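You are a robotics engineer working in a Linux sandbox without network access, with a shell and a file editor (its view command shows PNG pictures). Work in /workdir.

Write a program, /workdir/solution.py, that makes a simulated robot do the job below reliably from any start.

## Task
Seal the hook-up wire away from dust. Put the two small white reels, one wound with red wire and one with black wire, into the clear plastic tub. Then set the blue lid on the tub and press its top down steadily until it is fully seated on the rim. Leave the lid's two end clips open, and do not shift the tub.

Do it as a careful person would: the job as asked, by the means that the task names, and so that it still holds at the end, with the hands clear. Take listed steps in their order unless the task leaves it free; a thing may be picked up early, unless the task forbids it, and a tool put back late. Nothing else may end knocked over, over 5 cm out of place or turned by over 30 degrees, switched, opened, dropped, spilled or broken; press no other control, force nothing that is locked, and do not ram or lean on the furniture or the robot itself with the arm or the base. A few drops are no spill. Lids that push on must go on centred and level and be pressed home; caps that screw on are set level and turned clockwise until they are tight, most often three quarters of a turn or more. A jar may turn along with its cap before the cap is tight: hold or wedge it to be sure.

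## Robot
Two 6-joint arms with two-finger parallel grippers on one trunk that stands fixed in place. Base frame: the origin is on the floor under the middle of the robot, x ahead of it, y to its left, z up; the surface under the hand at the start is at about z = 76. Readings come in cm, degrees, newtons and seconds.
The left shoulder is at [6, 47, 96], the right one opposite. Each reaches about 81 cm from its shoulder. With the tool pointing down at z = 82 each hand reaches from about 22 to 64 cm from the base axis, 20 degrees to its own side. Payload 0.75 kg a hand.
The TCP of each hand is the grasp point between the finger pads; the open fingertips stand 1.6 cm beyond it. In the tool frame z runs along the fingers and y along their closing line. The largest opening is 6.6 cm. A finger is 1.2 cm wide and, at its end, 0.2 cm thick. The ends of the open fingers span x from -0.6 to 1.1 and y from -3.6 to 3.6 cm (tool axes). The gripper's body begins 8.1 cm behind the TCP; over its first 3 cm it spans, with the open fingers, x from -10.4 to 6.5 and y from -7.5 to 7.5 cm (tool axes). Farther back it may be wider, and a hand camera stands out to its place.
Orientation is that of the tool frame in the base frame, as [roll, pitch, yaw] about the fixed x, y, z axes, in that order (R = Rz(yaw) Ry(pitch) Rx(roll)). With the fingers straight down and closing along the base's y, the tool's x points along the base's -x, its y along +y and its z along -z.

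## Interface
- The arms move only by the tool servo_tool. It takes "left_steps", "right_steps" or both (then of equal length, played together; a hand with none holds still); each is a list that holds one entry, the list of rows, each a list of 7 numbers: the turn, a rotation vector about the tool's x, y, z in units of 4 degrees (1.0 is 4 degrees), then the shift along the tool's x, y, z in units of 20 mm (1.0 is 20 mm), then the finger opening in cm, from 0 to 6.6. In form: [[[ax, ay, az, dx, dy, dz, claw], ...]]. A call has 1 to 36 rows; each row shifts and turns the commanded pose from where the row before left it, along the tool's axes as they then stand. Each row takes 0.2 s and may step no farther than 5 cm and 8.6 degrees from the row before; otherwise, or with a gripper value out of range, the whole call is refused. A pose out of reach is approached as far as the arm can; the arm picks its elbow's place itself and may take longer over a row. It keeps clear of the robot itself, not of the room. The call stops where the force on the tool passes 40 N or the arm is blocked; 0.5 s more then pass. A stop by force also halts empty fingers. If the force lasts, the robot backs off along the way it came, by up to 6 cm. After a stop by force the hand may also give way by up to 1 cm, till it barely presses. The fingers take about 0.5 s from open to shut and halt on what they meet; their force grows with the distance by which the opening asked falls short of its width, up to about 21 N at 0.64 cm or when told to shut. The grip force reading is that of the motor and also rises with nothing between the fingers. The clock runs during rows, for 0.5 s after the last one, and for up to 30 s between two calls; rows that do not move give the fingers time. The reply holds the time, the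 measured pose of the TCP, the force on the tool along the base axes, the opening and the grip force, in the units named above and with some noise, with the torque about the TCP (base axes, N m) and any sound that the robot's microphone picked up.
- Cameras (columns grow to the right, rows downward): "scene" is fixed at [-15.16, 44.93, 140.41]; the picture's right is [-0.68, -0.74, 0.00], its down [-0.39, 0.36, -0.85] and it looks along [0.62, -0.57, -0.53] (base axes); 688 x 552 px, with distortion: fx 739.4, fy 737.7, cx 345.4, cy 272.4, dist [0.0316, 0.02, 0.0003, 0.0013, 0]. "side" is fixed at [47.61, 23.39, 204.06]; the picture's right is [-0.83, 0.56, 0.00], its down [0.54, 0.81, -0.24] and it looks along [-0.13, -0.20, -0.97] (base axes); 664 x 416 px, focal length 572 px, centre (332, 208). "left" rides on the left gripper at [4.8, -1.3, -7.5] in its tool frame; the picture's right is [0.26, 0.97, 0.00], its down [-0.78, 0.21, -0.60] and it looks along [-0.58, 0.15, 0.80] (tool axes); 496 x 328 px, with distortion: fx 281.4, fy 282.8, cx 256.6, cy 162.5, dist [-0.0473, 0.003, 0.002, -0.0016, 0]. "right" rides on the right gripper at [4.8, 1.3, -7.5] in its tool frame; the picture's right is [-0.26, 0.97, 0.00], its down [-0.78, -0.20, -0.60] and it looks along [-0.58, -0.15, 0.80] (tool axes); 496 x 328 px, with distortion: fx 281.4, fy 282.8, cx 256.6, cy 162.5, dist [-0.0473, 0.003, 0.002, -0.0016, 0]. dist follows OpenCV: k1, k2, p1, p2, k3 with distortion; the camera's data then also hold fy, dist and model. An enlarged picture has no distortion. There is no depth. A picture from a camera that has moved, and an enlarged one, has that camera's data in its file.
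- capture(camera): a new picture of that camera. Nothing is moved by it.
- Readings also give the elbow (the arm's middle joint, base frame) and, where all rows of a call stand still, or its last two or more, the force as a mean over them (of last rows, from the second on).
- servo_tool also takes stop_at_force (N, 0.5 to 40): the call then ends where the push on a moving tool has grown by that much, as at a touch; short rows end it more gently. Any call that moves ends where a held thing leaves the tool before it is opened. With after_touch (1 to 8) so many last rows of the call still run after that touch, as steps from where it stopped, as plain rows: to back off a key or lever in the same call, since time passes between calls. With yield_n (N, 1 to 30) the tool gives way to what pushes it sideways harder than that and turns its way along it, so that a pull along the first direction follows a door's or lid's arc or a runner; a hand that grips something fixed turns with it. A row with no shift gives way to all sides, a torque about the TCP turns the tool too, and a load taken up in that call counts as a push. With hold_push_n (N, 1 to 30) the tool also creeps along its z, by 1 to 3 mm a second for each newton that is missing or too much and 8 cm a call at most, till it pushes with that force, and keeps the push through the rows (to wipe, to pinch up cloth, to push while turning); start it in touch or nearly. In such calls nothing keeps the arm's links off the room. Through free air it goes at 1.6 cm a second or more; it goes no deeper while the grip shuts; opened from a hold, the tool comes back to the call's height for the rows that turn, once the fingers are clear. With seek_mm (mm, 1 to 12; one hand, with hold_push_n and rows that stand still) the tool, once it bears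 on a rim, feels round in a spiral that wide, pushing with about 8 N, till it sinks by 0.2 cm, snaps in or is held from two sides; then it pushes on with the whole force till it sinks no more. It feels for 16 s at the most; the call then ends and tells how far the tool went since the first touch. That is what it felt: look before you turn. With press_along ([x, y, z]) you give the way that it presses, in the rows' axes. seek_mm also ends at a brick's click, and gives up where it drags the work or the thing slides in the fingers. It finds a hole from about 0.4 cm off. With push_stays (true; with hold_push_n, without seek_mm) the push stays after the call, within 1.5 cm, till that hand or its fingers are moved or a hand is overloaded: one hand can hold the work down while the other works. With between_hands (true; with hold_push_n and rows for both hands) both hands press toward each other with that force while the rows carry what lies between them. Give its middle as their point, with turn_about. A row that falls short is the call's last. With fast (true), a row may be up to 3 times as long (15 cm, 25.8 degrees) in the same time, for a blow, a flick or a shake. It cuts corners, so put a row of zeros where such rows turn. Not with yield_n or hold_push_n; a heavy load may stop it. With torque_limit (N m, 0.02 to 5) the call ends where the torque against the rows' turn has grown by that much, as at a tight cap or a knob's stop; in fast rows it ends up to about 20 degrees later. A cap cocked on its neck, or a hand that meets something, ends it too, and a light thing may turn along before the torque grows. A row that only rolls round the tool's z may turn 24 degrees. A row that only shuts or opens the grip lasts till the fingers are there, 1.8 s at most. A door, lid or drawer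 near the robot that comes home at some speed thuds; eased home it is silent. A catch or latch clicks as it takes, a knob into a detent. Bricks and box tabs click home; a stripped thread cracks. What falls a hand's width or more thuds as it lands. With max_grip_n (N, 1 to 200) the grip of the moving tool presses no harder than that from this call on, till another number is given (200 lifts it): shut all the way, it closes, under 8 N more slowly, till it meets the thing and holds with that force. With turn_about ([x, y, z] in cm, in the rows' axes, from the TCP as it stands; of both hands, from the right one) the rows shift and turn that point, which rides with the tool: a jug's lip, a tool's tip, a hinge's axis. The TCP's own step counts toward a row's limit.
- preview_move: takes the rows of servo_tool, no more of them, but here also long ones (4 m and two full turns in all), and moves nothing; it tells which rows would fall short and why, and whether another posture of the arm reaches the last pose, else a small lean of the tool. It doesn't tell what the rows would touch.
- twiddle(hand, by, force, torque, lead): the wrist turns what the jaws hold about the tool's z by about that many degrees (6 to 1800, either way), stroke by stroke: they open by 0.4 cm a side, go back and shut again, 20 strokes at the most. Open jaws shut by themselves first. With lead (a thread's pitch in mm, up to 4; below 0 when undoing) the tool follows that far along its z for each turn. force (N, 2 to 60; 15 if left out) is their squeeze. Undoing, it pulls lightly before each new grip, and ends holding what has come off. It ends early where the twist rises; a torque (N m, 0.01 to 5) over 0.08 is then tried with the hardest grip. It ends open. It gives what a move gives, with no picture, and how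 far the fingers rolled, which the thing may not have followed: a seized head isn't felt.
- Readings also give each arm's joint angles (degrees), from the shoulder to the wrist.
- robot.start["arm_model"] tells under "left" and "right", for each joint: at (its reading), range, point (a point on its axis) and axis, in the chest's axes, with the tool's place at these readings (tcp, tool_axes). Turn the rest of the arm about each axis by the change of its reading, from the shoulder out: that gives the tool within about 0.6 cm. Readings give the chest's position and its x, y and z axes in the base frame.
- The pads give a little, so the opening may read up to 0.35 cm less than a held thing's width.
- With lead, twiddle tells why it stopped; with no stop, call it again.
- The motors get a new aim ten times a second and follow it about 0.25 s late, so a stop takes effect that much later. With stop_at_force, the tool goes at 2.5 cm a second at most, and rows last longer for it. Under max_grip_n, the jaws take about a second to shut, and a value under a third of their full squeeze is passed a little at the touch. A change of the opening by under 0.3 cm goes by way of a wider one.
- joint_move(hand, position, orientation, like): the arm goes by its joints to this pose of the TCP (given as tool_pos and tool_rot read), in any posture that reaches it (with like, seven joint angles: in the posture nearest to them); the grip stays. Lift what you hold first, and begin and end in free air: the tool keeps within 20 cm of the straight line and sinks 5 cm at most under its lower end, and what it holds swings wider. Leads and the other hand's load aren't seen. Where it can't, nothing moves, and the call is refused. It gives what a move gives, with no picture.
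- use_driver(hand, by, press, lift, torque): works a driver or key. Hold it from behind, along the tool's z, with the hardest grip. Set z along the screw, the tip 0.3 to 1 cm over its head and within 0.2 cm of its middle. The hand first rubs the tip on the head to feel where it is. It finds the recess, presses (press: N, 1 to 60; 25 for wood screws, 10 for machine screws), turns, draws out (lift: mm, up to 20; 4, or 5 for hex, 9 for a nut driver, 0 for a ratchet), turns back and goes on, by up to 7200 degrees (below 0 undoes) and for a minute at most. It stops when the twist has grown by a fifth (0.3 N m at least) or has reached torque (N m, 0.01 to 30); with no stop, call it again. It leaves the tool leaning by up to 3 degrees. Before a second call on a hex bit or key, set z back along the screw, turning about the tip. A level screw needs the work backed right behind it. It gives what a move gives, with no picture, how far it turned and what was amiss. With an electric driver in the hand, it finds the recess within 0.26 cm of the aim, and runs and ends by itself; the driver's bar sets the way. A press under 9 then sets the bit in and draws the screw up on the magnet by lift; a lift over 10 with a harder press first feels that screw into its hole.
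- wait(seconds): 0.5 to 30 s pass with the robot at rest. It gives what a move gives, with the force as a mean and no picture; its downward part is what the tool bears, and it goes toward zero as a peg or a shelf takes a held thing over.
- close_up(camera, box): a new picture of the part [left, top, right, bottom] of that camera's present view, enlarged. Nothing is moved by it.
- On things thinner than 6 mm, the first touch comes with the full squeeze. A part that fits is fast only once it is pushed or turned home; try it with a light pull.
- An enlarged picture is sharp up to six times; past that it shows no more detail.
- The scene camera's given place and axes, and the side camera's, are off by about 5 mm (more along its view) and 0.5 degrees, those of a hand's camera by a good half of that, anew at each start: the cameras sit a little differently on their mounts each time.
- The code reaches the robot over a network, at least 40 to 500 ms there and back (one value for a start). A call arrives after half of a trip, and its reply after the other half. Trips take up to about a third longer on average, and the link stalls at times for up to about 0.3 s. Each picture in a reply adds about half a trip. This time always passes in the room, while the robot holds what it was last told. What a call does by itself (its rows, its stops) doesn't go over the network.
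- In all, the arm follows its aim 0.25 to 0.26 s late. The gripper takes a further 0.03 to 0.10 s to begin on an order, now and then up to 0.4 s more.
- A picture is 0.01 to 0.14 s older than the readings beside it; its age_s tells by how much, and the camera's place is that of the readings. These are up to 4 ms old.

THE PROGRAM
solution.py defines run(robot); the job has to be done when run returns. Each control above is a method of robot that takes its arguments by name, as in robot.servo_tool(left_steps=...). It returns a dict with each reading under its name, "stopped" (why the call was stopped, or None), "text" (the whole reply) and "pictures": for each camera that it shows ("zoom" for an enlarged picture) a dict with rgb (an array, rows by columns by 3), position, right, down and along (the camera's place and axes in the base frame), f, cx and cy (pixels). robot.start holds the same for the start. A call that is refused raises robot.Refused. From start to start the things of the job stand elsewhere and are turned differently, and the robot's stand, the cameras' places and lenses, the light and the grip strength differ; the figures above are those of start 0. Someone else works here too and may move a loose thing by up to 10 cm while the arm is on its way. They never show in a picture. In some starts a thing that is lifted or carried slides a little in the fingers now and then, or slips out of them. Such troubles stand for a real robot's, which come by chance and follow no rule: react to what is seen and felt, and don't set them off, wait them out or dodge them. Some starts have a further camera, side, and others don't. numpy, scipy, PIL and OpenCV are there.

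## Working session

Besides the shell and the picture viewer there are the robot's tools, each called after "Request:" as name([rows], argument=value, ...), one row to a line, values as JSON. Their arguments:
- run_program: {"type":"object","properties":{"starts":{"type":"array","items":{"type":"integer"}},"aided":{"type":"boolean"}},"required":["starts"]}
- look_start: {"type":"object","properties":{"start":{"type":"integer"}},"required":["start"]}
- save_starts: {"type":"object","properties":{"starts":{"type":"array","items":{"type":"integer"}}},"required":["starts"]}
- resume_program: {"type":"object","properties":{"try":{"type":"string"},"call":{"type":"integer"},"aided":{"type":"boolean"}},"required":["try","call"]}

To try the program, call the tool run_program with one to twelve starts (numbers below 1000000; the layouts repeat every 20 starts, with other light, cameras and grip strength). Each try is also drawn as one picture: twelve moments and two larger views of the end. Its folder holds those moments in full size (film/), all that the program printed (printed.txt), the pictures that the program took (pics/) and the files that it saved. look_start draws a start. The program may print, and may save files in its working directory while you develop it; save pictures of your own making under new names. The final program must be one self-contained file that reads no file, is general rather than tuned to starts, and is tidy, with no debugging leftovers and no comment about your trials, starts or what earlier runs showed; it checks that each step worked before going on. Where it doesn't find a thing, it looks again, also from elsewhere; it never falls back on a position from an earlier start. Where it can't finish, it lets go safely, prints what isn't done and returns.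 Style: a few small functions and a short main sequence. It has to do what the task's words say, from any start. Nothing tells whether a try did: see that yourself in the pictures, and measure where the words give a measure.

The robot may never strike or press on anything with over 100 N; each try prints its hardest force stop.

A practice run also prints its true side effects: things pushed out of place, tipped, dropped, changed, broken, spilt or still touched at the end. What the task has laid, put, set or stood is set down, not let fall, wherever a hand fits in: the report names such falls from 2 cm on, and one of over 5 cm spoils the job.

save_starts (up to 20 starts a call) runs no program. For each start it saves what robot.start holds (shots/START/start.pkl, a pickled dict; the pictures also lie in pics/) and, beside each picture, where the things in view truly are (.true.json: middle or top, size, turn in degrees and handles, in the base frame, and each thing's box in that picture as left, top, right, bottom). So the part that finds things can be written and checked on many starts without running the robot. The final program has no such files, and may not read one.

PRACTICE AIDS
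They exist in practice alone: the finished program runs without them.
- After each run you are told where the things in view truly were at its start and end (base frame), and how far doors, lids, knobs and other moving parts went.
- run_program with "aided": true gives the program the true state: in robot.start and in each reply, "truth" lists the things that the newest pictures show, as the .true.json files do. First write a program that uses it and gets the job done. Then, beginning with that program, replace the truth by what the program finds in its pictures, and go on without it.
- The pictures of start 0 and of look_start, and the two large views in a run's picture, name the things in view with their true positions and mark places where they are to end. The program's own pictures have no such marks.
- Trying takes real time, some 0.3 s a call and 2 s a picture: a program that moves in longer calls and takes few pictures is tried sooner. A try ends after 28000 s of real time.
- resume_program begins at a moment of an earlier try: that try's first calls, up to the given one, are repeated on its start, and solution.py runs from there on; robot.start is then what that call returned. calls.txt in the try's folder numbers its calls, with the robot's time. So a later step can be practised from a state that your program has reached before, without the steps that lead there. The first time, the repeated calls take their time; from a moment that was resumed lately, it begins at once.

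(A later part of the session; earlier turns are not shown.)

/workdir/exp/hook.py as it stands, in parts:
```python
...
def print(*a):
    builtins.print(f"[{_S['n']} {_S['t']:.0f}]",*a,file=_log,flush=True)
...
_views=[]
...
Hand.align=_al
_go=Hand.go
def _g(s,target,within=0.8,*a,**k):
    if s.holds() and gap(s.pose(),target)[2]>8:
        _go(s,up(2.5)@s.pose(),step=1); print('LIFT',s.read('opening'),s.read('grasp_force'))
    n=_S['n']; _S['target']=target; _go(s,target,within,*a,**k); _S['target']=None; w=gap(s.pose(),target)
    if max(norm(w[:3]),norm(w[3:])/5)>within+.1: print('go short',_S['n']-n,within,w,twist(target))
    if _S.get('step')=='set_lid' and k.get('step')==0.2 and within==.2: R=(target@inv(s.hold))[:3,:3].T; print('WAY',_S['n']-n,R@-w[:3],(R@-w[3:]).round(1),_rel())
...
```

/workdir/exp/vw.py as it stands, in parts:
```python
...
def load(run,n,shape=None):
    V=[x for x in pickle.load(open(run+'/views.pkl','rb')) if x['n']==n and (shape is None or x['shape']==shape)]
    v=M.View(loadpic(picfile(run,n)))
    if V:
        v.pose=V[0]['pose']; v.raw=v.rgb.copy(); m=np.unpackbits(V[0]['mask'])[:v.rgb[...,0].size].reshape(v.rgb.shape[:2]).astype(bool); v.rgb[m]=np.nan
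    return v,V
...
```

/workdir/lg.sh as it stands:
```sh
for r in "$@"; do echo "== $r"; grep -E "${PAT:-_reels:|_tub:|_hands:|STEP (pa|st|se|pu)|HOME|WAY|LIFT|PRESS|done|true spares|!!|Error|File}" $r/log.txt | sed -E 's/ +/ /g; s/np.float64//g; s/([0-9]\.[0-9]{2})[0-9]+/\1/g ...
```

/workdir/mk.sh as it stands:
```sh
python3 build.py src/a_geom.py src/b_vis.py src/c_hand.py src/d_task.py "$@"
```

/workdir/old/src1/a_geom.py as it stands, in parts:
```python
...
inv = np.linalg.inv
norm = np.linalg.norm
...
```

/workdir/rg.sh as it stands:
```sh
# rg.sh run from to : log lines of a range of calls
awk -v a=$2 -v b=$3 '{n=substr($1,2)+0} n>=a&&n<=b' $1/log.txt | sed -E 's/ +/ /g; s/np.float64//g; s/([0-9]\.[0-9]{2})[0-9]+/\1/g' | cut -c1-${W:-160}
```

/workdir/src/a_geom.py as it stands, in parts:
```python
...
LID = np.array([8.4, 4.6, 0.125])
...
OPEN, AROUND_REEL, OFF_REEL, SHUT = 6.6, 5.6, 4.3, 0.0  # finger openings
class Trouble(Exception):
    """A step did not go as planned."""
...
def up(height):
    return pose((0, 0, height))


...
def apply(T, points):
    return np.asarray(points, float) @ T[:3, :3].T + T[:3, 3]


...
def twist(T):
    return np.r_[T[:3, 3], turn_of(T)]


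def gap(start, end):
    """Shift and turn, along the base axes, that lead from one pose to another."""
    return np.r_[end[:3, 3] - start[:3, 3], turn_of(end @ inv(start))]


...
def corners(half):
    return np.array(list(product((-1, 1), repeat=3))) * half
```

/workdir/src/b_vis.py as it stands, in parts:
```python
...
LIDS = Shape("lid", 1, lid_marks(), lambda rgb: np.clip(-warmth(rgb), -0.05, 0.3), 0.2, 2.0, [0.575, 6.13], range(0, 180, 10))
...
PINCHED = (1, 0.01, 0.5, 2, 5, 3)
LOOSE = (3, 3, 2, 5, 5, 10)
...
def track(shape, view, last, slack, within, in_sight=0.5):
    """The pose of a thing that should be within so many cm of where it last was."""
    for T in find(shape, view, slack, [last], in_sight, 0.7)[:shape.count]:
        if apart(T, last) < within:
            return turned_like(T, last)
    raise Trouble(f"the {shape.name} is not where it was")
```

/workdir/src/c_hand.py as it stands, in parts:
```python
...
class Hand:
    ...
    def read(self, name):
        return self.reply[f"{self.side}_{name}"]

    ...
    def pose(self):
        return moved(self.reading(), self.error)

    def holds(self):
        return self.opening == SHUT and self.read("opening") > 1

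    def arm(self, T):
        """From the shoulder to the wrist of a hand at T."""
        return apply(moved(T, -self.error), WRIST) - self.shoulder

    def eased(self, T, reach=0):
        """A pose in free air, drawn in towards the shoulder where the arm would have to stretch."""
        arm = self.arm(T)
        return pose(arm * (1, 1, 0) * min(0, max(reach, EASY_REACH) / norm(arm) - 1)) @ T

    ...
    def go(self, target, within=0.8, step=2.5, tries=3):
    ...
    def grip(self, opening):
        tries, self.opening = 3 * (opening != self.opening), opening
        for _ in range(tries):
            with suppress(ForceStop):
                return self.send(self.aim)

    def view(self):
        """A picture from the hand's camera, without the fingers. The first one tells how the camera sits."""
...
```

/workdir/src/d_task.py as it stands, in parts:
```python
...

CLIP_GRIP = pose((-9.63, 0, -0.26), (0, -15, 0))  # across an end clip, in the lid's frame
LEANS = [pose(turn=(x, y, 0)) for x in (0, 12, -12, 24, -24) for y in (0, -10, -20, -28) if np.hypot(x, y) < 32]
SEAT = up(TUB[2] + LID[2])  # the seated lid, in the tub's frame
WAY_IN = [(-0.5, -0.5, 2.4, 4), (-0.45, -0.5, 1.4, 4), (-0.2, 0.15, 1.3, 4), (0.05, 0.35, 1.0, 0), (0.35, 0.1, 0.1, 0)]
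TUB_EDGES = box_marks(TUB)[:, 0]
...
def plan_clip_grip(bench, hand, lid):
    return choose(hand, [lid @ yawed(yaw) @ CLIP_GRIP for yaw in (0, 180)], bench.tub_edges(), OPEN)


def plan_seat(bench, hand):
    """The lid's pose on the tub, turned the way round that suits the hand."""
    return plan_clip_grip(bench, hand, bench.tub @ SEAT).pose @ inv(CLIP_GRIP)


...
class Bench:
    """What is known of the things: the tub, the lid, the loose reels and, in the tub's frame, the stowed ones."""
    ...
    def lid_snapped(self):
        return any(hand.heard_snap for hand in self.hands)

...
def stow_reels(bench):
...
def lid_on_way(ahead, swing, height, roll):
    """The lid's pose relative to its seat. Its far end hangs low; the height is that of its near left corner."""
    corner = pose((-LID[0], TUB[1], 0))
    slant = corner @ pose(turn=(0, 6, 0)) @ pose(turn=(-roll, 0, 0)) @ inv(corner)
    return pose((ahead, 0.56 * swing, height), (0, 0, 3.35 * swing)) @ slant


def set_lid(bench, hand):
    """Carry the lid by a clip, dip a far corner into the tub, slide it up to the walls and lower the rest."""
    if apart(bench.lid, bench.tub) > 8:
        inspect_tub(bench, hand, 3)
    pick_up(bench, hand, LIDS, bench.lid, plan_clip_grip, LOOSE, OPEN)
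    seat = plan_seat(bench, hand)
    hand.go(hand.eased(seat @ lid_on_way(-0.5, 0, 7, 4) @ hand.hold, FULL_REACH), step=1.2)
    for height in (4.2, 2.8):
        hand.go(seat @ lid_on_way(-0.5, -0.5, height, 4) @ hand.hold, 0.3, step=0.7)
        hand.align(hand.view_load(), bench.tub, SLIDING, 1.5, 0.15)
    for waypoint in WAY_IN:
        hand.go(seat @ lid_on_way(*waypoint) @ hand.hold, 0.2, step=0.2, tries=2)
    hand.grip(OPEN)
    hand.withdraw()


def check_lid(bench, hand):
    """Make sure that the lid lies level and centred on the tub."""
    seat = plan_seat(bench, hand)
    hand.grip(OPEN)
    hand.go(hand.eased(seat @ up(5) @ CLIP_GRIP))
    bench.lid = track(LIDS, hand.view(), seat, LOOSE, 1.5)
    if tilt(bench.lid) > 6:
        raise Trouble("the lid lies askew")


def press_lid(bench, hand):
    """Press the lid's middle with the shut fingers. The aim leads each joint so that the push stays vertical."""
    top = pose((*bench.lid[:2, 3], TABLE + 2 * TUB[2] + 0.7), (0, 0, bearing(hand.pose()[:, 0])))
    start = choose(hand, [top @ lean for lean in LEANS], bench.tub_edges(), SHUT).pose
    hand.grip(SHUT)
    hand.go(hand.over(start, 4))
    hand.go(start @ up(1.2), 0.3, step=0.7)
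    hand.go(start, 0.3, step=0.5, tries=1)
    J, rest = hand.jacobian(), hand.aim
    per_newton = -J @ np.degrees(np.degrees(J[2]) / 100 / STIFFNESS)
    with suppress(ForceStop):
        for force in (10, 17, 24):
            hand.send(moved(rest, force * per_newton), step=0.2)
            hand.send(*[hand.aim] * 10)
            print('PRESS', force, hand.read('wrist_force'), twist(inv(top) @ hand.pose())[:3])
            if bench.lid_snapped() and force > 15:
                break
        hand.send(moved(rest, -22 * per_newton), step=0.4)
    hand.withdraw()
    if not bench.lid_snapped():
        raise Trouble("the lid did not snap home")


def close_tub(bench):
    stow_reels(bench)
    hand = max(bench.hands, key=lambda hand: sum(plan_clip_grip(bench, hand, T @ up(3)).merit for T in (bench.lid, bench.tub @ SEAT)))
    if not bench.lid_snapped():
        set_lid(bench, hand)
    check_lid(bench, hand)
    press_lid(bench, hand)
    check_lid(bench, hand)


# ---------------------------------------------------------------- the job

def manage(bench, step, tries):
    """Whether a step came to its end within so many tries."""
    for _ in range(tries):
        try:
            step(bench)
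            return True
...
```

```bash
cd /workdir
python3 - <<'E'
s=open('src/d_task.py').read()
s=s.replace("CLIP_GRIP = pose((-9.63, 0, -0.26)","CLIP_GRIP = pose((-9.63, 0, -0.22)")
s=s.replace("WAY_IN = [(-0.5, -0.5, 2.4, 4), (-0.45, -0.5, 1.4, 4), (-0.2, 0.15, 1.3, 4), (0.05, 0.35, 1.0, 0), (0.35, 0.1, 0.1, 0)]",
 "WAY_IN = [(-0.55, -0.5, 2.4, 4), (-0.5, -0.5, 1.4, 4), (-0.3, 0.1, 1.3, 4), (-0.05, 0.3, 1.0, 0), (0.25, 0.05, 0.15, 0)]")
s=s.replace("lid_on_way(-0.5, 0, 7, 4)","lid_on_way(-0.55, 0, 7, 4)").replace("lid_on_way(-0.5, -0.5, height, 4)","lid_on_way(-0.55, -0.5, height, 4)")
a=s.index('def check_lid'); b=s.index('def press_lid')
s=s[:a]+'''def lid_rise(bench, hand):
    """Look at the lid on the tub and tell how far its highest corner stands above its seat."""
    seat = plan_seat(bench, hand)
    hand.grip(OPEN)
    hand.go(hand.eased(seat @ up(5) @ CLIP_GRIP))
    bench.lid = track(LIDS, hand.view(), seat, LOOSE, 3)
    return apply(inv(seat) @ bench.lid, corners(LID * (1, 1, 0)))[:, 2].max()


'''+s[b:]
s=s.replace("for force in (10, 17, 24):","for force in (10, 17, 24, 31):")
a=s.index('def close_tub'); b=s.index('# ---------------------------------------------------------------- the job')
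s=s[:a]+'''def close_tub(bench):
    def ease(hand):
        return min(plan_clip_grip(bench, hand, T @ up(3)).merit for T in (bench.lid, bench.tub @ SEAT))

    stow_reels(bench)
    hand = max(bench.hands, key=ease)
    for allowed in (0.42, 0.5, 0.7):
        if not bench.lid_snapped():
            set_lid(bench, hand)
        if lid_rise(bench, hand) < allowed:
            press_lid(bench, hand)
            break
    if not bench.lid_snapped() or lid_rise(bench, hand) > 0.7:
        raise Trouble("the lid has not snapped home")


'''+s[b:]
s=s.replace('''    if not bench.lid_snapped():
        raise Trouble("the lid did not snap home")
''','')
open('src/d_task.py','w').write(s)
h=open('exp/hook.py').read()
h=h.replace('check_lid','lid_rise').replace("""    if s.holds() and gap(s.pose(),target)[2]>8:
        _go(s,up(2.5)@s.pose(),step=1); print('LIFT',s.read('opening'),s.read('grasp_force'))
""","")
h=h.replace("_go=Hand.go","""_vl=Hand.view_load
def _v(s):
    global fit
    real=fit; rec=[]; h=s.hold
    def spy(sh,view,*a,**k):
        r=real(sh,view,*a,**k); rec.append(r)
        _views.append(dict(n=_S['n'],shape=sh.name,pose=view.pose.copy(),slack=0,hints=[s.pose()@inv(h)],in_sight=.4,rec=[(r[0]@inv(h),r[1])],mask=np.packbits(np.isnan(view.rgb[...,0])))); return r
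    fit=spy
    try: return _vl(s)
    finally:
        fit=real
        if rec: print('HELD',s.load.name,f'{rec[-1][1]:.2f}',twist(inv(s.pose())@rec[-1][0]))
Hand.view_load=_v
_go=Hand.go""")
open('exp/hook.py','w').write(h)
E
cat exp/p1.py | head -30; cat > exp/p2.py <<'E'
import sys,pickle,json,glob
sys.path.insert(0,'src')
from d_task import *
for k in range(20):
    class R: start=pickle.load(open(f'shots/{k}/start.pkl','rb'))
    d=json.load(open(sorted(glob.glob(f'shots/{k}/pics/*scene*.true.json'))[0])); t={x['name']:pose(x['centre'],(0,0,x.get('yaw',0))) for x in (d if isinstance(d,list) else d['things']) if 'centre' in x}
    b=Bench(R); b.tub=t['spares tub']; b.lid=t['tub lid']
    print(k,*[f"{h.side[0]} "+' '.join(f"{plan_clip_grip(b,h,T@up(3)).merit:5.2f}" for T in (b.lid,b.tub@SEAT))+f" arm {norm(h.arm(plan_seat(b,h)@lid_on_way(0,0,2,4)@CLIP_GRIP)):.0f} |" for h in b.hands])
E
python3 exp/p2.py; sh mk.sh exp/hook.py
```

```text
from dbg import *
from d_task import *
import d_task as M
import glob,time,types
def one(i):
    s=pickle.load(open(f'shots/{i}/start.pkl','rb')); T={}
    for f in glob.glob(f'shots/{i}/pics/*.true.json'):
        for t in json.load(open(f))['things']:
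            if 'yaw' in t: T[t['name']]=pose(t['centre'],(0,0,t['yaw']))
    b=Bench(types.SimpleNamespace(start=s)); b.tub=T['spares tub']; b.lid=up(.27)@T['tub lid']; b.loose=[T['red wire reel'],T['black wire reel']]
    line=[f'{i}']
    def st(b,h,reel):
        g=plan_reel_grip(b,h,reel); r=plan_reel_release(b,h); rel=inv(b.tub)@r.pose
        line.append(f'| {h.side[0]} pick m{g.merit:.2f} t{tilt(g.pose):.0f} put m{r.merit:.2f} {rel[0,3]:.1f},{rel[1,3]:.1f} t{tilt(rel):.0f} c{clearance(rel,TUB_EDGES*(.98,.96,1),OFF_REEL):.1f} a{norm(h.arm(r.pose)):.0f}')
        if b.stowed: line.append(f'r{clearance(rel,apply(b.stowed[0],REELS.marks[:,0]),OFF_REEL):.1f}')
        b.stowed.append(pose((*rel[:2,3],-1.65))); b.loose=[x for x in b.loose if x is not reel]
    def ps(b,h,reel):
        line.append(f'| {h.side[0]} PASS'); b.loose=[x if x is not reel else up(.7)@standing(b.lid,REEL) for x in b.loose]
    M.stow_reel=st; M.pass_reel=ps
    while b.loose: move_next_reel(b)
    return ' '.join(line)
import multiprocessing as mp
print('\n'.join(mp.Pool(4).map(one,range(20))))
0 l  0.88  0.85 arm 50 | r  0.91  0.42 arm 57 |
1 l  0.89  0.80 arm 54 | r  0.89  0.79 arm 52 |
2 l  0.54  0.83 arm 48 | r  0.91 -1.84 arm 63 |
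3 l  0.87  0.86 arm 48 | r  0.91 -1.10 arm 60 |
4 l  0.90  0.77 arm 56 | r  0.90  0.77 arm 52 |
5 l  0.90  0.81 arm 52 | r  0.90  0.72 arm 55 |
6 l  0.89  0.83 arm 51 | r  0.89  0.76 arm 55 |
7 l  0.90  0.78 arm 54 | r  0.91  0.71 arm 56 |
8 l  0.89  0.78 arm 53 | r -44.89 -56.48 arm 116 |
9 l  0.90  0.82 arm 51 | r  0.90  0.69 arm 56 |
10 l  0.90  0.81 arm 53 | r  0.91  0.54 arm 56 |
11 l  0.91 -2.92 arm 64 | r  0.89  0.86 arm 46 |
12 l  0.89  0.83 arm 51 | r  0.89  0.76 arm 55 |
13 l  0.87  0.79 arm 53 | r  0.58  0.48 arm 58 |
14 l  0.90 -0.42 arm 62 | r  0.90  0.71 arm 54 |
15 l  0.87  0.80 arm 51 | r  0.91  0.60 arm 58 |
16 l  0.88  0.81 arm 51 | r  0.90  0.77 arm 56 |
17 l  0.89  0.83 arm 51 | r  0.89  0.76 arm 55 |
18 l  0.90  0.84 arm 50 | r  0.91  0.28 arm 58 |
19 l  0.90  0.63 arm 58 | r  0.90  0.82 arm 49 |
```

Request:
run_program(starts=[24,29,30,31,33,39], aided=true)

```text
start 24: the program ran to its end; ended at 206 s after 120 calls; force stops 0; side effects: none; picture: runs/019_start24/film.png
truly, at the start (base frame, cm): red wire reel middle [42.9, -17.4, 77.2], turned 91.0 degrees; spares tub middle [47.3, -3.2, 79.0], turned -83.0 degrees; black wire reel middle [37.5, 10.2, 77.2], turned 66.0 degrees; left lid clip middle [32.0, 4.5, 76.7], turned to 99.9 degrees (shut 0.0, open 100.0); tub lid middle [32.0, -5.0, 76.3], turned -90.0 degrees; right lid clip middle [32.0, -14.5, 76.7], turned to 99.9 degrees (shut 0.0, open 100.0); fourth propeller nut middle [55.5, 32.8, 86.9], turned -90.0 degrees; transmitter bind button middle [62.4, 5.7, 80.2], slid to -0.0 (shut 0.0, open 0.2)
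truly, at the end (base frame, cm): red wire reel middle [48.7, 2.1, 77.4], turned 29.0 degrees; spares tub middle [47.6, -3.5, 79.0], turned -83.0 degrees; black wire reel middle [48.4, -2.9, 77.4], turned 24.0 degrees; fourth propeller nut middle [55.5, 32.8, 86.9], turned -90.0 degrees; fourth motor middle [55.5, 32.8, 83.4], turned to 0.0 degrees (shut 0.0, open 360.0); right lid clip middle [48.8, -12.9, 82.3], turned to 100.0 degrees (shut 0.0, open 100.0); left lid clip middle [46.5, 6.0, 82.3], turned to 100.0 degrees (shut 0.0, open 100.0); radio module middle [61.9, 49.5, 84.4], turned -40.0 degrees; third propeller nut middle [52.8, 64.5, 86.9], turned -90.0 degrees; third motor middle [52.8, 64.5, 83.4], turned to 0.0 degrees (shut 0.0, open 360.0); tub lid middle [47.6, -3.4, 81.9], turned -83.0 degrees; steel washer middle [61.7, -46.4, 77.5], turned -90.0 degrees; steel parts dish middle [62.5, -44.0, 78.1], turned -90.0 degrees; red arming switch middle [63.6, 17.9, 81.4], turned to -22.0 degrees (shut -22.0, open 22.0)
truly, parts that move: left lid clip turns from 0 (shut) to 100 (open) degrees: 99.9 at the start, 98 to 100 on the way, 100 at the end; right lid clip turns from 0 (shut) to 100 (open) degrees: 99.9 at the start, 99.9 to 100 on the way, 100 at the end; transmitter bind button slides from 0 (shut) to 2 (open) mm: -0 at the start, -0 to -0 on the way, -0 at the end; fourth motor turns from 0 (shut) to 360 (open) degrees: 0 at the start, 0 to 0 on the way, 0 at the end; third motor turns from 0 (shut) to 360 (open) degrees: 0 at the start, 0 to 0 on the way, 0 at the end; yaw stick turns from -26 (shut) to 26 (open) degrees: 0 at the start, 0 to 0 on the way, 0 at the end; red arming switch turns from -22 (shut) to 22 (open) degrees: -22 at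 the start, -22 to -22 on the way, -22 at the end; throttle stick turns from -26 (shut) to 26 (open) degrees: -26 at the start, -26 to -26 on the way, -26 at the end

start 29: the program ran to its end; ended at 266 s after 170 calls; force stops 0; side effects: none; picture: runs/019_start29/film.png
truly, at the start (base frame, cm): red wire reel middle [38.8, -12.6, 77.2], turned -132.0 degrees; spares tub middle [45.8, 5.7, 79.0], turned -92.0 degrees; black wire reel middle [39.9, 19.7, 77.2], turned 47.0 degrees; right lid clip middle [32.0, -4.5, 76.7], turned to 99.9 degrees (shut 0.0, open 100.0); left lid clip middle [32.0, 14.5, 76.7], turned to 99.9 degrees (shut 0.0, open 100.0); tub lid middle [32.0, 5.0, 76.3], turned -90.0 degrees; transmitter bind button middle [62.4, 15.7, 80.2], slid to -0.0 (shut 0.0, open 0.2); red arming switch middle [63.6, 27.9, 81.4], turned to -22.0 degrees (shut -22.0, open 22.0); fourth motor middle [55.5, 42.8, 83.4], turned to 0.0 degrees (shut 0.0, open 360.0); sponge middle [57.5, 2.5, 76.9]; yaw stick middle [68.1, 15.9, 82.3], turned to 0.0 degrees (shut -26.0, open 26.0); transmitter power switch middle [68.3, 21.0, 81.4], turned to -22.0 degrees (shut -22.0, open 22.0); throttle stick middle [68.1, 26.0, 81.9], turned to -26.0 degrees (shut -26.0, open 26.0); radio transmitter middle [71.9, 20.5, 78.3], turned -98.0 degrees; steel parts dish middle [62.5, -34.0, 78.1], turned -90.0 degrees; green power board middle [70.0, 0.0, 76.2], turned -84.0 degrees
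truly, at the end (base frame, cm): red wire reel middle [46.0, 0.6, 77.4], turned -135.0 degrees; spares tub middle [45.8, 5.7, 79.0], turned -92.0 degrees; black wire reel middle [35.2, 16.1, 77.7], turned -152.0 degrees; fourth motor middle [55.5, 42.8, 83.4], turned to 0.0 degrees (shut 0.0, open 360.0); left lid clip middle [31.8, 14.4, 76.7], turned to 99.9 degrees (shut 0.0, open 100.0); tub lid middle [32.0, 4.9, 76.3], turned -89.0 degrees; right lid clip middle [32.1, -4.6, 76.7], turned to 99.9 degrees (shut 0.0, open 100.0); red arming switch middle [63.6, 27.9, 81.4], turned to -22.0 degrees (shut -22.0, open 22.0); steel parts dish middle [62.5, -34.0, 78.1], turned -90.0 degrees
truly, parts that move: right lid clip turns from 0 (shut) to 100 (open) degrees: 99.9 at the start, 99.9 to 99.9 on the way, 99.9 at the end; left lid clip turns from 0 (shut) to 100 (open) degrees: 99.9 at the start, 99.9 to 99.9 on the way, 99.9 at the end; transmitter bind button slides from 0 (shut) to 2 (open) mm: -0 at the start, -0 to -0 on the way, -0 at the end; red arming switch turns from -22 (shut) to 22 (open) degrees: -22 at the start, -22 to -22 on the way, -22 at the end; fourth motor turns from 0 (shut) to 360 (open) degrees: 0 at the start, 0 to 0 on the way, 0 at the end; yaw stick turns from -26 (shut) to 26 (open) degrees: 0 at the start, 0 to 0 on the way, 0 at the end; transmitter power switch turns from -22 (shut) to 22 (open) degrees: -22 at the start, -22 to -22 on the way, -22 at the end; throttle stick turns from -26 (shut) to 26 (open) degrees: -26 at the start, -26 to -26 on the way, -26 at the end

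start 30: the program ran to its end; ended at 225 s after 118 calls; force stops 0; side effects: none; picture: runs/019_start30/film.png
truly, at the start (base frame, cm): red wire reel middle [42.5, -21.9, 77.2], turned -91.0 degrees; spares tub middle [47.8, 2.0, 79.0], turned 99.0 degrees; black wire reel middle [41.7, 17.9, 77.2], turned -93.0 degrees; right lid clip middle [32.0, -4.5, 76.7], turned to 99.9 degrees (shut 0.0, open 100.0); tub lid middle [32.0, 5.0, 76.3], turned -90.0 degrees; left lid clip middle [32.0, 14.5, 76.7], turned to 99.9 degrees (shut 0.0, open 100.0); sponge middle [57.5, 2.5, 76.9]; transmitter bind button middle [62.4, 15.7, 80.2], slid to -0.0 (shut 0.0, open 0.2)
truly, at the end (base frame, cm): red wire reel middle [49.7, -0.9, 77.4], turned -102.0 degrees; spares tub middle [48.0, 1.6, 79.0], turned 100.0 degrees; black wire reel middle [47.5, 4.1, 77.4], turned -31.0 degrees; fourth propeller nut middle [55.5, 42.8, 86.9], turned -90.0 degrees; fourth motor middle [55.5, 42.8, 83.4], turned to 0.0 degrees (shut 0.0, open 360.0); left lid clip middle [46.3, 11.0, 82.3], turned to 100.0 degrees (shut 0.0, open 100.0); right lid clip middle [49.7, -7.7, 82.3], turned to 100.0 degrees (shut 0.0, open 100.0); red arming switch middle [63.6, 27.9, 81.4], turned to -22.0 degrees (shut -22.0, open 22.0); steel parts dish middle [62.5, -34.0, 78.1], turned -90.0 degrees
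truly, parts that move: right lid clip turns from 0 (shut) to 100 (open) degrees: 99.9 at the start, 99.9 to 100 on the way, 100 at the end; left lid clip turns from 0 (shut) to 100 (open) degrees: 99.9 at the start, 98.1 to 100 on the way, 100 at the end; transmitter bind button slides from 0 (shut) to 2 (open) mm: -0 at the start, -0 to -0 on the way, -0 at the end; fourth motor turns from 0 (shut) to 360 (open) degrees: 0 at the start, 0 to 0 on the way, 0 at the end; yaw stick turns from -26 (shut) to 26 (open) degrees: 0 at the start, 0 to 0 on the way, 0 at the end; flux remover spray trigger turns from 0 (shut) to 20 (open) degrees: -0 at the start, -0 to -0 on the way, -0 at the end; throttle stick turns from -26 (shut) to 26 (open) degrees: -26 at the start, -26 to -26 on the way, -26 at the end; red arming switch turns from -22 (shut) to 22 (open) degrees: -22 at the start, -22 to -22 on the way, -22 at the end

start 31: the program ran to its end; ended at 262 s after 155 calls; force stops 0; side effects: none; picture: runs/019_start31/film.png
truly, at the start (base frame, cm): red wire reel middle [34.3, -17.9, 77.2], turned -63.0 degrees; spares tub middle [47.3, -9.4, 79.0], turned 77.0 degrees; black wire reel middle [47.4, 10.5, 77.2], turned -114.0 degrees; left lid clip middle [32.0, 4.5, 76.7], turned to 99.9 degrees (shut 0.0, open 100.0); right lid clip middle [32.0, -14.5, 76.7], turned to 99.9 degrees (shut 0.0, open 100.0); tub lid middle [32.0, -5.0, 76.3], turned -90.0 degrees; sponge middle [57.5, -7.5, 76.9]; steel washer middle [60.5, -43.4, 77.5], turned -90.0 degrees; steel parts dish middle [62.5, -44.0, 78.1], turned -90.0 degrees; flux remover spray trigger middle [74.2, -43.8, 91.0], turned to -0.0 degrees (shut 0.0, open 20.0);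 fourth propeller nut middle [55.5, 32.8, 86.9], turned -90.0 degrees; soldering iron middle [78.8, -25.5, 80.4], turned -90.0 degrees; transmitter bind button middle [62.4, 5.7, 80.2], slid to -0.0 (shut 0.0, open 0.2); green power board middle [70.0, -10.0, 76.2], turned -84.0 degrees; fourth motor middle [55.5, 32.8, 83.4], turned to 0.0 degrees (shut 0.0, open 360.0); red arming switch middle [63.6, 17.9, 81.4], turned to -22.0 degrees (shut -22.0, open 22.0)
truly, at the end (base frame, cm): red wire reel middle [48.6, -4.2, 77.4], turned -173.0 degrees; spares tub middle [47.2, -9.2, 79.0], turned 78.0 degrees; black wire reel middle [47.2, -10.7, 77.4], turned -127.0 degrees; right lid clip middle [45.3, -18.5, 82.3], turned to 100.0 degrees (shut 0.0, open 100.0); fourth propeller nut middle [55.5, 32.8, 86.9], turned -90.0 degrees; fourth motor middle [55.5, 32.8, 83.4], turned to 0.0 degrees (shut 0.0, open 360.0); tub lid middle [47.2, -9.2, 82.0], turned -102.0 degrees; radio module middle [61.9, 49.5, 84.4], turned -40.0 degrees; steel washer middle [61.7, -46.4, 77.5], turned -90.0 degrees; steel parts dish middle [62.5, -44.0, 78.1], turned -90.0 degrees
truly, parts that move: left lid clip turns from 0 (shut) to 100 (open) degrees: 99.9 at the start, 99.9 to 100 on the way, 100 at the end; right lid clip turns from 0 (shut) to 100 (open) degrees: 99.9 at the start, 98 to 100 on the way, 100 at the end; flux remover spray trigger turns from 0 (shut) to 20 (open) degrees: -0 at the start, -0 to -0 on the way, -0 at the end; transmitter bind button slides from 0 (shut) to 2 (open) mm: -0 at the start, -0 to -0 on the way, -0 at the end; fourth motor turns from 0 (shut) to 360 (open) degrees: 0 at the start, 0 to 0 on the way, 0 at the end; red arming switch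 turns from -22 (shut) to 22 (open) degrees: -22 at the start, -22 to -22 on the way, -22 at the end; yaw stick turns from -26 (shut) to 26 (open) degrees: 0 at the start, 0 to 0 on the way, 0 at the end; third motor turns from 0 (shut) to 360 (open) degrees: 0 at the start, 0 to 0 on the way, 0 at the end

start 33: the program ran to its end; ended at 228 s after 126 calls; force stops 0; side effects: none; picture: runs/019_start33/film.png
truly, at the start (base frame, cm): red wire reel middle [35.8, -14.5, 77.2], turned 49.0 degrees; spares tub middle [48.2, 7.2, 79.0], turned -95.0 degrees; black wire reel middle [43.0, 22.3, 77.2], turned -80.0 degrees; tub lid middle [37.0, 10.0, 76.3], turned -90.0 degrees; left lid clip middle [37.0, 19.5, 76.7], turned to 99.9 degrees (shut 0.0, open 100.0); right lid clip middle [37.0, 0.5, 76.7], turned to 99.9 degrees (shut 0.0, open 100.0)
truly, at the end (base frame, cm): red wire reel middle [49.1, 2.5, 77.4], turned 94.0 degrees; spares tub middle [48.4, 6.9, 79.0], turned -94.0 degrees; black wire reel middle [49.6, 7.8, 77.4], turned 16.0 degrees; left lid clip middle [49.0, 16.3, 82.3], turned to 100.0 degrees (shut 0.0, open 100.0); fourth motor middle [60.5, 47.8, 83.4], turned to 0.0 degrees (shut 0.0, open 360.0); tub lid middle [48.3, 6.9, 81.9], turned -94.0 degrees; right lid clip middle [47.7, -2.6, 82.3], turned to 100.0 degrees (shut 0.0, open 100.0)
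truly, parts that move: left lid clip turns from 0 (shut) to 100 (open) degrees: 99.9 at the start, 98 to 100 on the way, 100 at the end; right lid clip turns from 0 (shut) to 100 (open) degrees: 99.9 at the start, 99.9 to 100 on the way, 100 at the end; fourth motor turns from 0 (shut) to 360 (open) degrees: 0 at the start, 0 to 0 on the way, 0 at the end; transmitter bind button slides from 0 (shut) to 2 (open) mm: -0 at the start, -0 to -0 on the way, -0 at the end; yaw stick turns from -26 (shut) to 26 (open) degrees: 0 at the start, 0 to 0 on the way, 0 at the end; red arming switch turns from -22 (shut) to 22 (open) degrees: -22 at the start, -22 to -22 on the way, -22 at the end; transmitter power switch turns from -22 (shut) to 22 (open) degrees: -22 at the start, -22 to -22 on the way, -22 at the end; throttle stick turns from -26 (shut) to 26 (open) degrees: -26 at the start, -26 to -26 on the way, -26 at the end

start 39: the program ran to its end; ended at 231 s after 142 calls; force stops 0; side effects: none; picture: runs/019_start39/film.png
truly, at the start (base frame, cm): red wire reel middle [37.6, -17.2, 77.2], turned 85.0 degrees; spares tub middle [46.4, -5.2, 79.0], turned 89.0 degrees; black wire reel middle [46.1, 7.1, 77.2], turned -168.0 degrees; left lid clip middle [32.0, 4.5, 76.7], turned to 99.9 degrees (shut 0.0, open 100.0); tub lid middle [32.0, -5.0, 76.3], turned -90.0 degrees; right lid clip middle [32.0, -14.5, 76.7], turned to 99.9 degrees (shut 0.0, open 100.0); transmitter bind button middle [62.4, 5.7, 80.2], slid to -0.0 (shut 0.0, open 0.2); red arming switch middle [63.6, 17.9, 81.4], turned to -22.0 degrees (shut -22.0, open 22.0); sponge middle [57.5, -7.5, 76.9]; yaw stick middle [68.1, 5.9, 82.3], turned to 0.0 degrees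 (shut -26.0, open 26.0); transmitter power switch middle [68.3, 11.0, 81.4], turned to -22.0 degrees (shut -22.0, open 22.0); throttle stick middle [68.1, 16.0, 81.9], turned to -26.0 degrees (shut -26.0, open 26.0); radio transmitter middle [71.9, 10.5, 78.3], turned -98.0 degrees
truly, at the end (base frame, cm): red wire reel middle [47.1, -5.7, 77.4], turned 56.0 degrees; spares tub middle [46.4, -5.0, 79.0], turned 90.0 degrees; black wire reel middle [46.6, 0.6, 77.4], turned -129.0 degrees; fourth propeller nut middle [55.5, 32.8, 86.9], turned -90.0 degrees; fourth motor middle [55.5, 32.8, 83.4], turned to 0.0 degrees (shut 0.0, open 360.0); right lid clip middle [46.3, -14.4, 82.3], turned to 100.0 degrees (shut 0.0, open 100.0); radio module middle [61.9, 49.5, 84.4], turned -40.0 degrees; tub lid middle [46.4, -4.9, 81.9], turned -90.0 degrees; third propeller nut middle [52.8, 64.5, 86.9], turned -90.0 degrees; left lid clip middle [46.4, 4.6, 82.3], turned to 100.0 degrees (shut 0.0, open 100.0); steel washer middle [60.5, -43.4, 77.5], turned -90.0 degrees; third motor middle [52.8, 64.5, 83.4], turned to 0.0 degrees (shut 0.0, open 360.0); steel washer middle [61.7, -46.4, 77.5], turned -90.0 degrees; steel parts dish middle [62.5, -44.0, 78.1], turned -90.0 degrees
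truly, parts that move: left lid clip turns from 0 (shut) to 100 (open) degrees: 99.9 at the start, 99.9 to 100 on the way, 100 at the end; right lid clip turns from 0 (shut) to 100 (open) degrees: 99.9 at the start, 98 to 100 on the way, 100 at the end; transmitter bind button slides from 0 (shut) to 2 (open) mm: -0 at the start, -0 to -0 on the way, -0 at the end; red arming switch turns from -22 (shut) to 22 (open) degrees: -22 at the start, -22 to -22 on the way, -22 at the end; yaw stick turns from -26 (shut) to 26 (open) degrees: 0 at the start, 0 to 0 on the way, 0 at the end; transmitter power switch turns from -22 (shut) to 22 (open) degrees: -22 at the start, -22 to -22 on the way, -22 at the end; throttle stick turns from -26 (shut) to 26 (open) degrees: -26 at the start, -26 to -26 on the way, -26 at the end; third motor turns from 0 (shut) to 360 (open) degrees: 0 at the start, 0 to 0 on the way, 0 at the end
```

```bash
cd /workdir; for r in runs/019_*; do PAT='_reels:|_tub:|_hands:|STEP (pa|se|pu)|HOME|PRESS|done|true spares|!!|Error|File' sh lg.sh $r | head -24; done
```

```text
== runs/019_start24
[0 0] true spares tub [ 47.3 -3.2 79. -83. 0. ]
[75 115] STEP set_lid left
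[99 161] true spares tub [ 47.5 -3.3 79. -83. 0. ]
[103 168] !! ['heard: snap'] [-14.8, 14.0, 1.4]
[106 172] HOME [ 0.17 0.09 -0.05 0.01 -0.08 0.37] T[-0. 0. -0.1] yaw 0 tilt 0 [81.6, 82.3]
[113 187] PRESS 10 [-3.0, 5.0, 11.5] [-0.09 0.05 -0.11]
[115 192] PRESS 17 [-6.4, 4.6, 18.1] [-0.21 -0.02 -0.11]
[116 198] true spares tub [ 47.6 -3.5 79. -83. 0. ]
[119 202] HOME [ 0.34 0.24 -0.06 0.04 -0.15 0.48] T[-0.1 0. -0.1] yaw 0 tilt 0 [81.6, 82.3]
== runs/019_start29
[0 0] true spares tub [ 45.8 5.7 79. -92. 0. ]
[20 32] stow_reels: the reel has slid in the fingers
[20 32] STEP put_back left
[22 34] !! ['stopped in row 1 (left hand): the held thing left the tool'] [-5.1, 3.9, -1.4]
[22 34] stow_reels: stopped in row 1 (left hand): the held thing left the tool
[36 54] stow_reels: the reel is not where it was
[42 63] STEP pass_reel right
[111 177] stow_reels: the reel is not where it was
[125 198] stow_reels: the reel is not where it was
[139 218] stow_reels: the reel is not where it was
[153 238] stow_reels: the reel is not where it was
[167 259] stow_reels: the reel is not where it was
[167 259] Not done: the reels are not both in the tub, and the lid is not on.
== runs/019_start30
[0 0] true spares tub [47.8 2. 79. 99. 0. ]
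[29 55] true spares tub [ 48. 2. 79. 100. 0.]
[72 125] STEP set_lid left
[100 184] true spares tub [ 48.1 1.7 79. 100. 0. ]
[104 189] HOME [ 0.38 0.08 0. -0.1 -0.31 0.2 ] T[ 0.1 -0. -0.1] yaw 0 tilt 0 [81.6, 82.3]
[109 201] !! ['heard: snap'] [11.8, -12.7, 12.4]
[110 203] PRESS 10 [9.7, -10.3, 13.4] [-0.07 -0.02 -0.32]
[112 209] PRESS 17 [6.0, -7.0, 18.5] [-0.14 -0.09 -0.34]
[117 219] HOME [ 0.37 0.09 0.06 0.05 -0.49 0.14] T[0. 0. 0.] yaw 0 tilt 0 [81.6, 82.3]
== runs/019_start31
[0 0] true spares tub [47.3 -9.4 79. 77. 0. ]
[31 56] stow_reels: the tub is not where it was
[35 60] STEP pass_reel left
[67 115] stow_reels: the tub is not where it was
[106 171] STEP set_lid right
[133 220] true spares tub [47.2 -9.2 79. 78. 0. ]
[138 226] HOME [ 0.36 0.03 -0. 0. -0.16 0.57] T[ 0. -0.1 -0.1] yaw 0 tilt 0 [81.6, 82.3]
[145 240] !! ['heard: snap'] [-11.3, -7.5, 10.3]
[146 242] PRESS 10 [-7.6, -5.5, 10.7] [-0.13 -0.07 -0.19]
[148 247] PRESS 17 [-1.7, 1.4, 21.0] [-0.18 -0.1 -0.2 ]
[154 258] HOME [ 0.24 0.05 0.02 0.08 -0.19 0.51] T[ 0. -0. 0.] yaw 0 tilt 0 [81.6, 82.3]
== runs/019_start33
[0 0] true spares tub [ 48.2 7.2 79. -95. 0. ]
[77 127] STEP set_lid left
[103 176] true spares tub [ 48.4 7.1 79. -94. 0. ]
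[106 183] !! ['heard: snap'] [2.5, -0.2, 5.1]
[109 187] HOME [ 0.08 0.12 0.04 -0.01 0.23 0.65] T[ 0.1 -0.1 -0.1] yaw 0 tilt 0 [81.6, 82.3]
[117 205] PRESS 10 [-0.6, 4.5, 17.9] [0.09 0.09 0.33]
[119 210] true spares tub [ 48.3 6.9 79. -93. 0. ]
[119 210] PRESS 17 [-2.1, 8.5, 22.8] [ 0.12 -0.03 0.29]
[125 222] HOME [ 0.3 0.22 0.06 0.04 -0.08 0.81] T[ 0. -0.1 -0.1] yaw 0 tilt 0 [81.6, 82.3]
== runs/019_start39
[0 0] true spares tub [46.4 -5.2 79. 89. 0. ]
[5 5] STEP pass_reel left
[99 152] STEP set_lid right
[124 195] true spares tub [46.5 -4.9 79. 90. 0. ]
[125 196] !! ['heard: snap'] [-7.5, -6.1, 4.0]
[128 200] HOME [ 0.4 -0.1 0.01 0.25 0.04 0.23] T[ 0.1 0.1 -0.1] yaw 0 tilt 0 [81.6, 82.3]
[134 212] PRESS 10 [1.3, 1.9, 11.8] [ 0.02 -0.02 -0.23]
[136 217] PRESS 17 [4.6, 4.0, 19.6] [-0. 0.04 -0.26]
[141 227] HOME [ 0.33 -0.06 -0.01 0.16 0.15 0.24] T[ 0.1 0. -0.1] yaw 0 tilt 0 [81.6, 82.3]
```

```bash
cd /workdir && for r in runs/019_*; do PAT='WAY' sh lg.sh $r | tail -n 2; done; sh rg.sh runs/019_start29 12 42 | head -40; sh rg.sh runs/019_start31 28 31;  sh rg.sh runs/019_start31 64 67; sh rg.sh runs/019_start30 20 30
```

```text
[100 162] WAY 2 [ 0.11 -0.16 -0.05] [ 0.2 -0.2 0.2] T[-0.1 -0.1 0.4] yaw 1 tilt 4 [81.6, 83.3]
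[102 167] WAY 2 [-0.08 0.06 -0.01] [-0.1 -0.1 0.2] T[-0. 0. 0.1] yaw 0 tilt 1 [81.6, 82.6]
== runs/019_start29
[99 180] WAY 2 [0.07 0.04 0.11] [ 0.2 -0.1 0.1] T[0.1 0.1 0.5] yaw 0 tilt 4 [81.5, 83.5]
[100 184] WAY 1 [ 0.07 -0.02 0.13] [-0.1 -0.6 0.3] T[ 0.1 -0. 0.2] yaw 0 tilt 2 [81.6, 82.7]
[132 218] WAY 1 [-0.02 -0.04 0.19] [-0. -0.3 -0. ] T[-0.2 0.1 0.6] yaw 1 tilt 5 [81.5, 83.7]
[134 221] WAY 2 [ 0.13 -0.06 0.11] [-0.2 -0.2 0.1] T[ 0. -0.1 0.2] yaw 0 tilt 2 [81.6, 82.8]
[103 176] WAY 1 [-0.08 0.05 -0.15] [-0.3 0.1 -0.3] T[-0.3 0.1 0.4] yaw 0 tilt 3 [81.6, 83.1]
[105 182] WAY 2 [-0.11 0.05 0.24] [ 0.3 0. -0.1] T[0. 0. 0.2] yaw 0 tilt 2 [81.5, 82.8]
[123 194] WAY 1 [-0.02 -0.16 0.01] [-0.2 -0. -0.1] T[0.1 0. 0.4] yaw 1 tilt 3 [81.6, 83.2]
[124 195] WAY 1 [-0.08 -0.05 0.11] [0.1 0.1 0.1] T[0.1 0.1 0. ] yaw 0 tilt 1 [81.6, 82.5]
[13 22] find reel 1.00 1.00 0.56 0.27 0.10 [39.79 19.16 77.41 -0.08 0.01 -0.02] d [-0.13 0.02 -0.19]
[18 28] grip left 0.0 3.62 [ 39.82 19.18 77.29 -0.09 -0.22 -60.04]
[19 32] true black wire reel [40.4 19.5 80.7 42. 28. ]
[20 32] true black wire reel [ 34.9 15.7 77.9 -153. 157. ]
[20 32] HELD reel 0.12 [-0.42 0.01 0.25 -1.19 1.87 -0. ]
[20 32] stow_reels: the reel has slid in the fingers
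[20 32] STEP put_back left
[21 32] find tub 1.00 0.36 0.50 0.27 [45.75 5.2 78.64 -0.05 0.11 87.31]
[22 34] !! ['stopped in row 1 (left hand): the held thing left the tool; the commanded pose is now the measured one'] [-5.1, 3.9, -1.4]
[22 34] stow_reels: stopped in row 1 (left hand): the held thing left the tool; the commanded pose is now the measured one
[24 38] grip left 6.6 6.56 [ 28.13 35.97 102.99 -0.61 -1.31 -49.71]
[25 38] find tub 1.00 0.36 0.51 0.26 [45.76 5.2 78.66 -0.06 0.1 87.32]
[26 38] find lid 0.98 0.45 0.56 0.55 [31.77 4.49 76.11 -0.44 -0.14 90.83]
[27 38] find reel 1.00 0.84 0.24 0.31 [ 38.93 -13.13 77.29 -0.01 0.12 -0.03] [35.44 15.92 77.18 -0.03 0.09 -0. ]
[27 38] STEP stow_reel left
[29 45] find tub 0.98 0.98 0.77 0.73 0.45 [45.75 5.17 79. -0.04 -0.13 87.26] [45.92 9.01 79.02 -0.02 0.35 87.25] [46.05 12.01 78.98 -0.23 1.24 87.24] d [-0.01 -
[29 45] align left [-0.05 -0.11 0.03 -0.44 1.36 1.01] change [ 0.02 0.03 -0.01 -0.06 0.11 0.06]
[29 45] find reel 1.00 0.59 0.40 0.49 [ 38.74 -12.81 77.33 -0.16 0.03 -0.01]
[32 50] find reel 1.00 1.00 0.36 0.56 0.76 [ 37.87 -13.5 78.12 -0.2 -0.11 -0.03] [ 68.48 -36.82 77.25 -0.01 0.04 -0. ] d [-1.07 -0.36 0.94]
[33 51] grip left 5.6 5.56 [ 33.37 -8.55 85.41 -9.87 -28.75 -39.36]
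[35 54] true red wire reel [ 36.3 -20.1 77.2 -127. 0. ]
[36 54] find reel 0.00 0.40 0.49 0.33 0.44
[36 54] stow_reels: the reel is not where it was
[39 63] grip left 6.6 6.56 [ 28.15 35.82 103.72 -1.89 -0.81 -49.86]
[40 63] find tub 1.00 0.36 0.51 0.26 [45.76 5.2 78.66 -0.04 0.08 87.31]
[41 63] find lid 0.98 0.45 0.56 0.55 [31.78 4.49 76.13 -0.44 -0.15 90.84]
[42 63] find reel 0.84 1.00 0.36 0.27 [ 36.41 -20.58 77.3 -0.03 0.13 -0.03] [35.46 15.93 77.18 -0.03 0.1 -0. ]
[42 63] STEP pass_reel right
[29 52] grip right 6.6 6.61 [ 47.4 -8.68 87. 24.28 -3.01 -12.62]
[31 56] find tub 0.91 0.91 0.92 0.70 0.86 [ 68.3 98.96 78.53 3.45 9.64 134.51] [47.28 -9.42 79.11 -0.05 0.04 76.76] [72.09 93.87 79.81 1.38 0.46 88.85] [ 45.53 
[31 56] stow_reels: the tub is not where it was
[64 108] find lid 1.00 0.46 0.20 0.20 [31.73 -5.08 76.59 -0.44 -0.11 89.68]
[65 108] find reel 1.00 1.00 0.70 0.27 [31.23 -5.37 77.29 -0.05 0.11 -0.03] [48.6 -4.56 77.28 -0.05 0.06 -0.03]
[65 108] STEP stow_reel right
[67 115] find tub 0.95 0.95 0.58 0.95 0.77 [ 67.94 97.8 78.93 3.57 10.79 135.22] [47.24 -9.42 79.14 0.22 0.19 76.85] [72.36 96.73 79.52 3.19 2.54 91.31] d [ 20.
[67 115] stow_reels: the tub is not where it was
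[20 37] HELD reel 0.97 [-0.05 0. -0.05 -0.05 -0.56 0. ]
[21 41] true red wire reel [ 38.1 0.7 87.6 -107. 28. ]
[22 43] true red wire reel [ 37.9 0.8 85.9 -107. 27. ]
[23 43] HELD reel 0.94 [-0.05 0. 0.05 -0.3 0.99 -0.06]
[23 43] find tub 1.00 0.98 0.26 0.42 0.56 [47.92 1.02 79.16 0.1 -0.56 99.44] d [ 1.01 -0.68 0.16]
[23 43] align right [-1.95 0.84 -0.06 1.34 -2.63 0.2 ] change [-0.97 0.64 -0.11 -0.42 0.25 0.5 ]
[24 46] true red wire reel [ 46. -1. 87.1 -108. 27. ]
[25 48] true red wire reel [ 47.3 -1.1 84.2 -108. 27. ]
[26 50] true red wire reel [ 48.7 -0.8 81.7 -108. 27. ]
[27 52] true red wire reel [ 49.5 -0.6 80. -108. 27. ]
[29 55] true red wire reel [ 49.7 -0.5 77.4 -102. 0. ]
[29 55] true spares tub [ 48. 2. 79. 100. 0.]
[29 55] grip right 4.3 4.34 [ 48.71 -0.49 78.79 2.49 -28.15 9.68]
```

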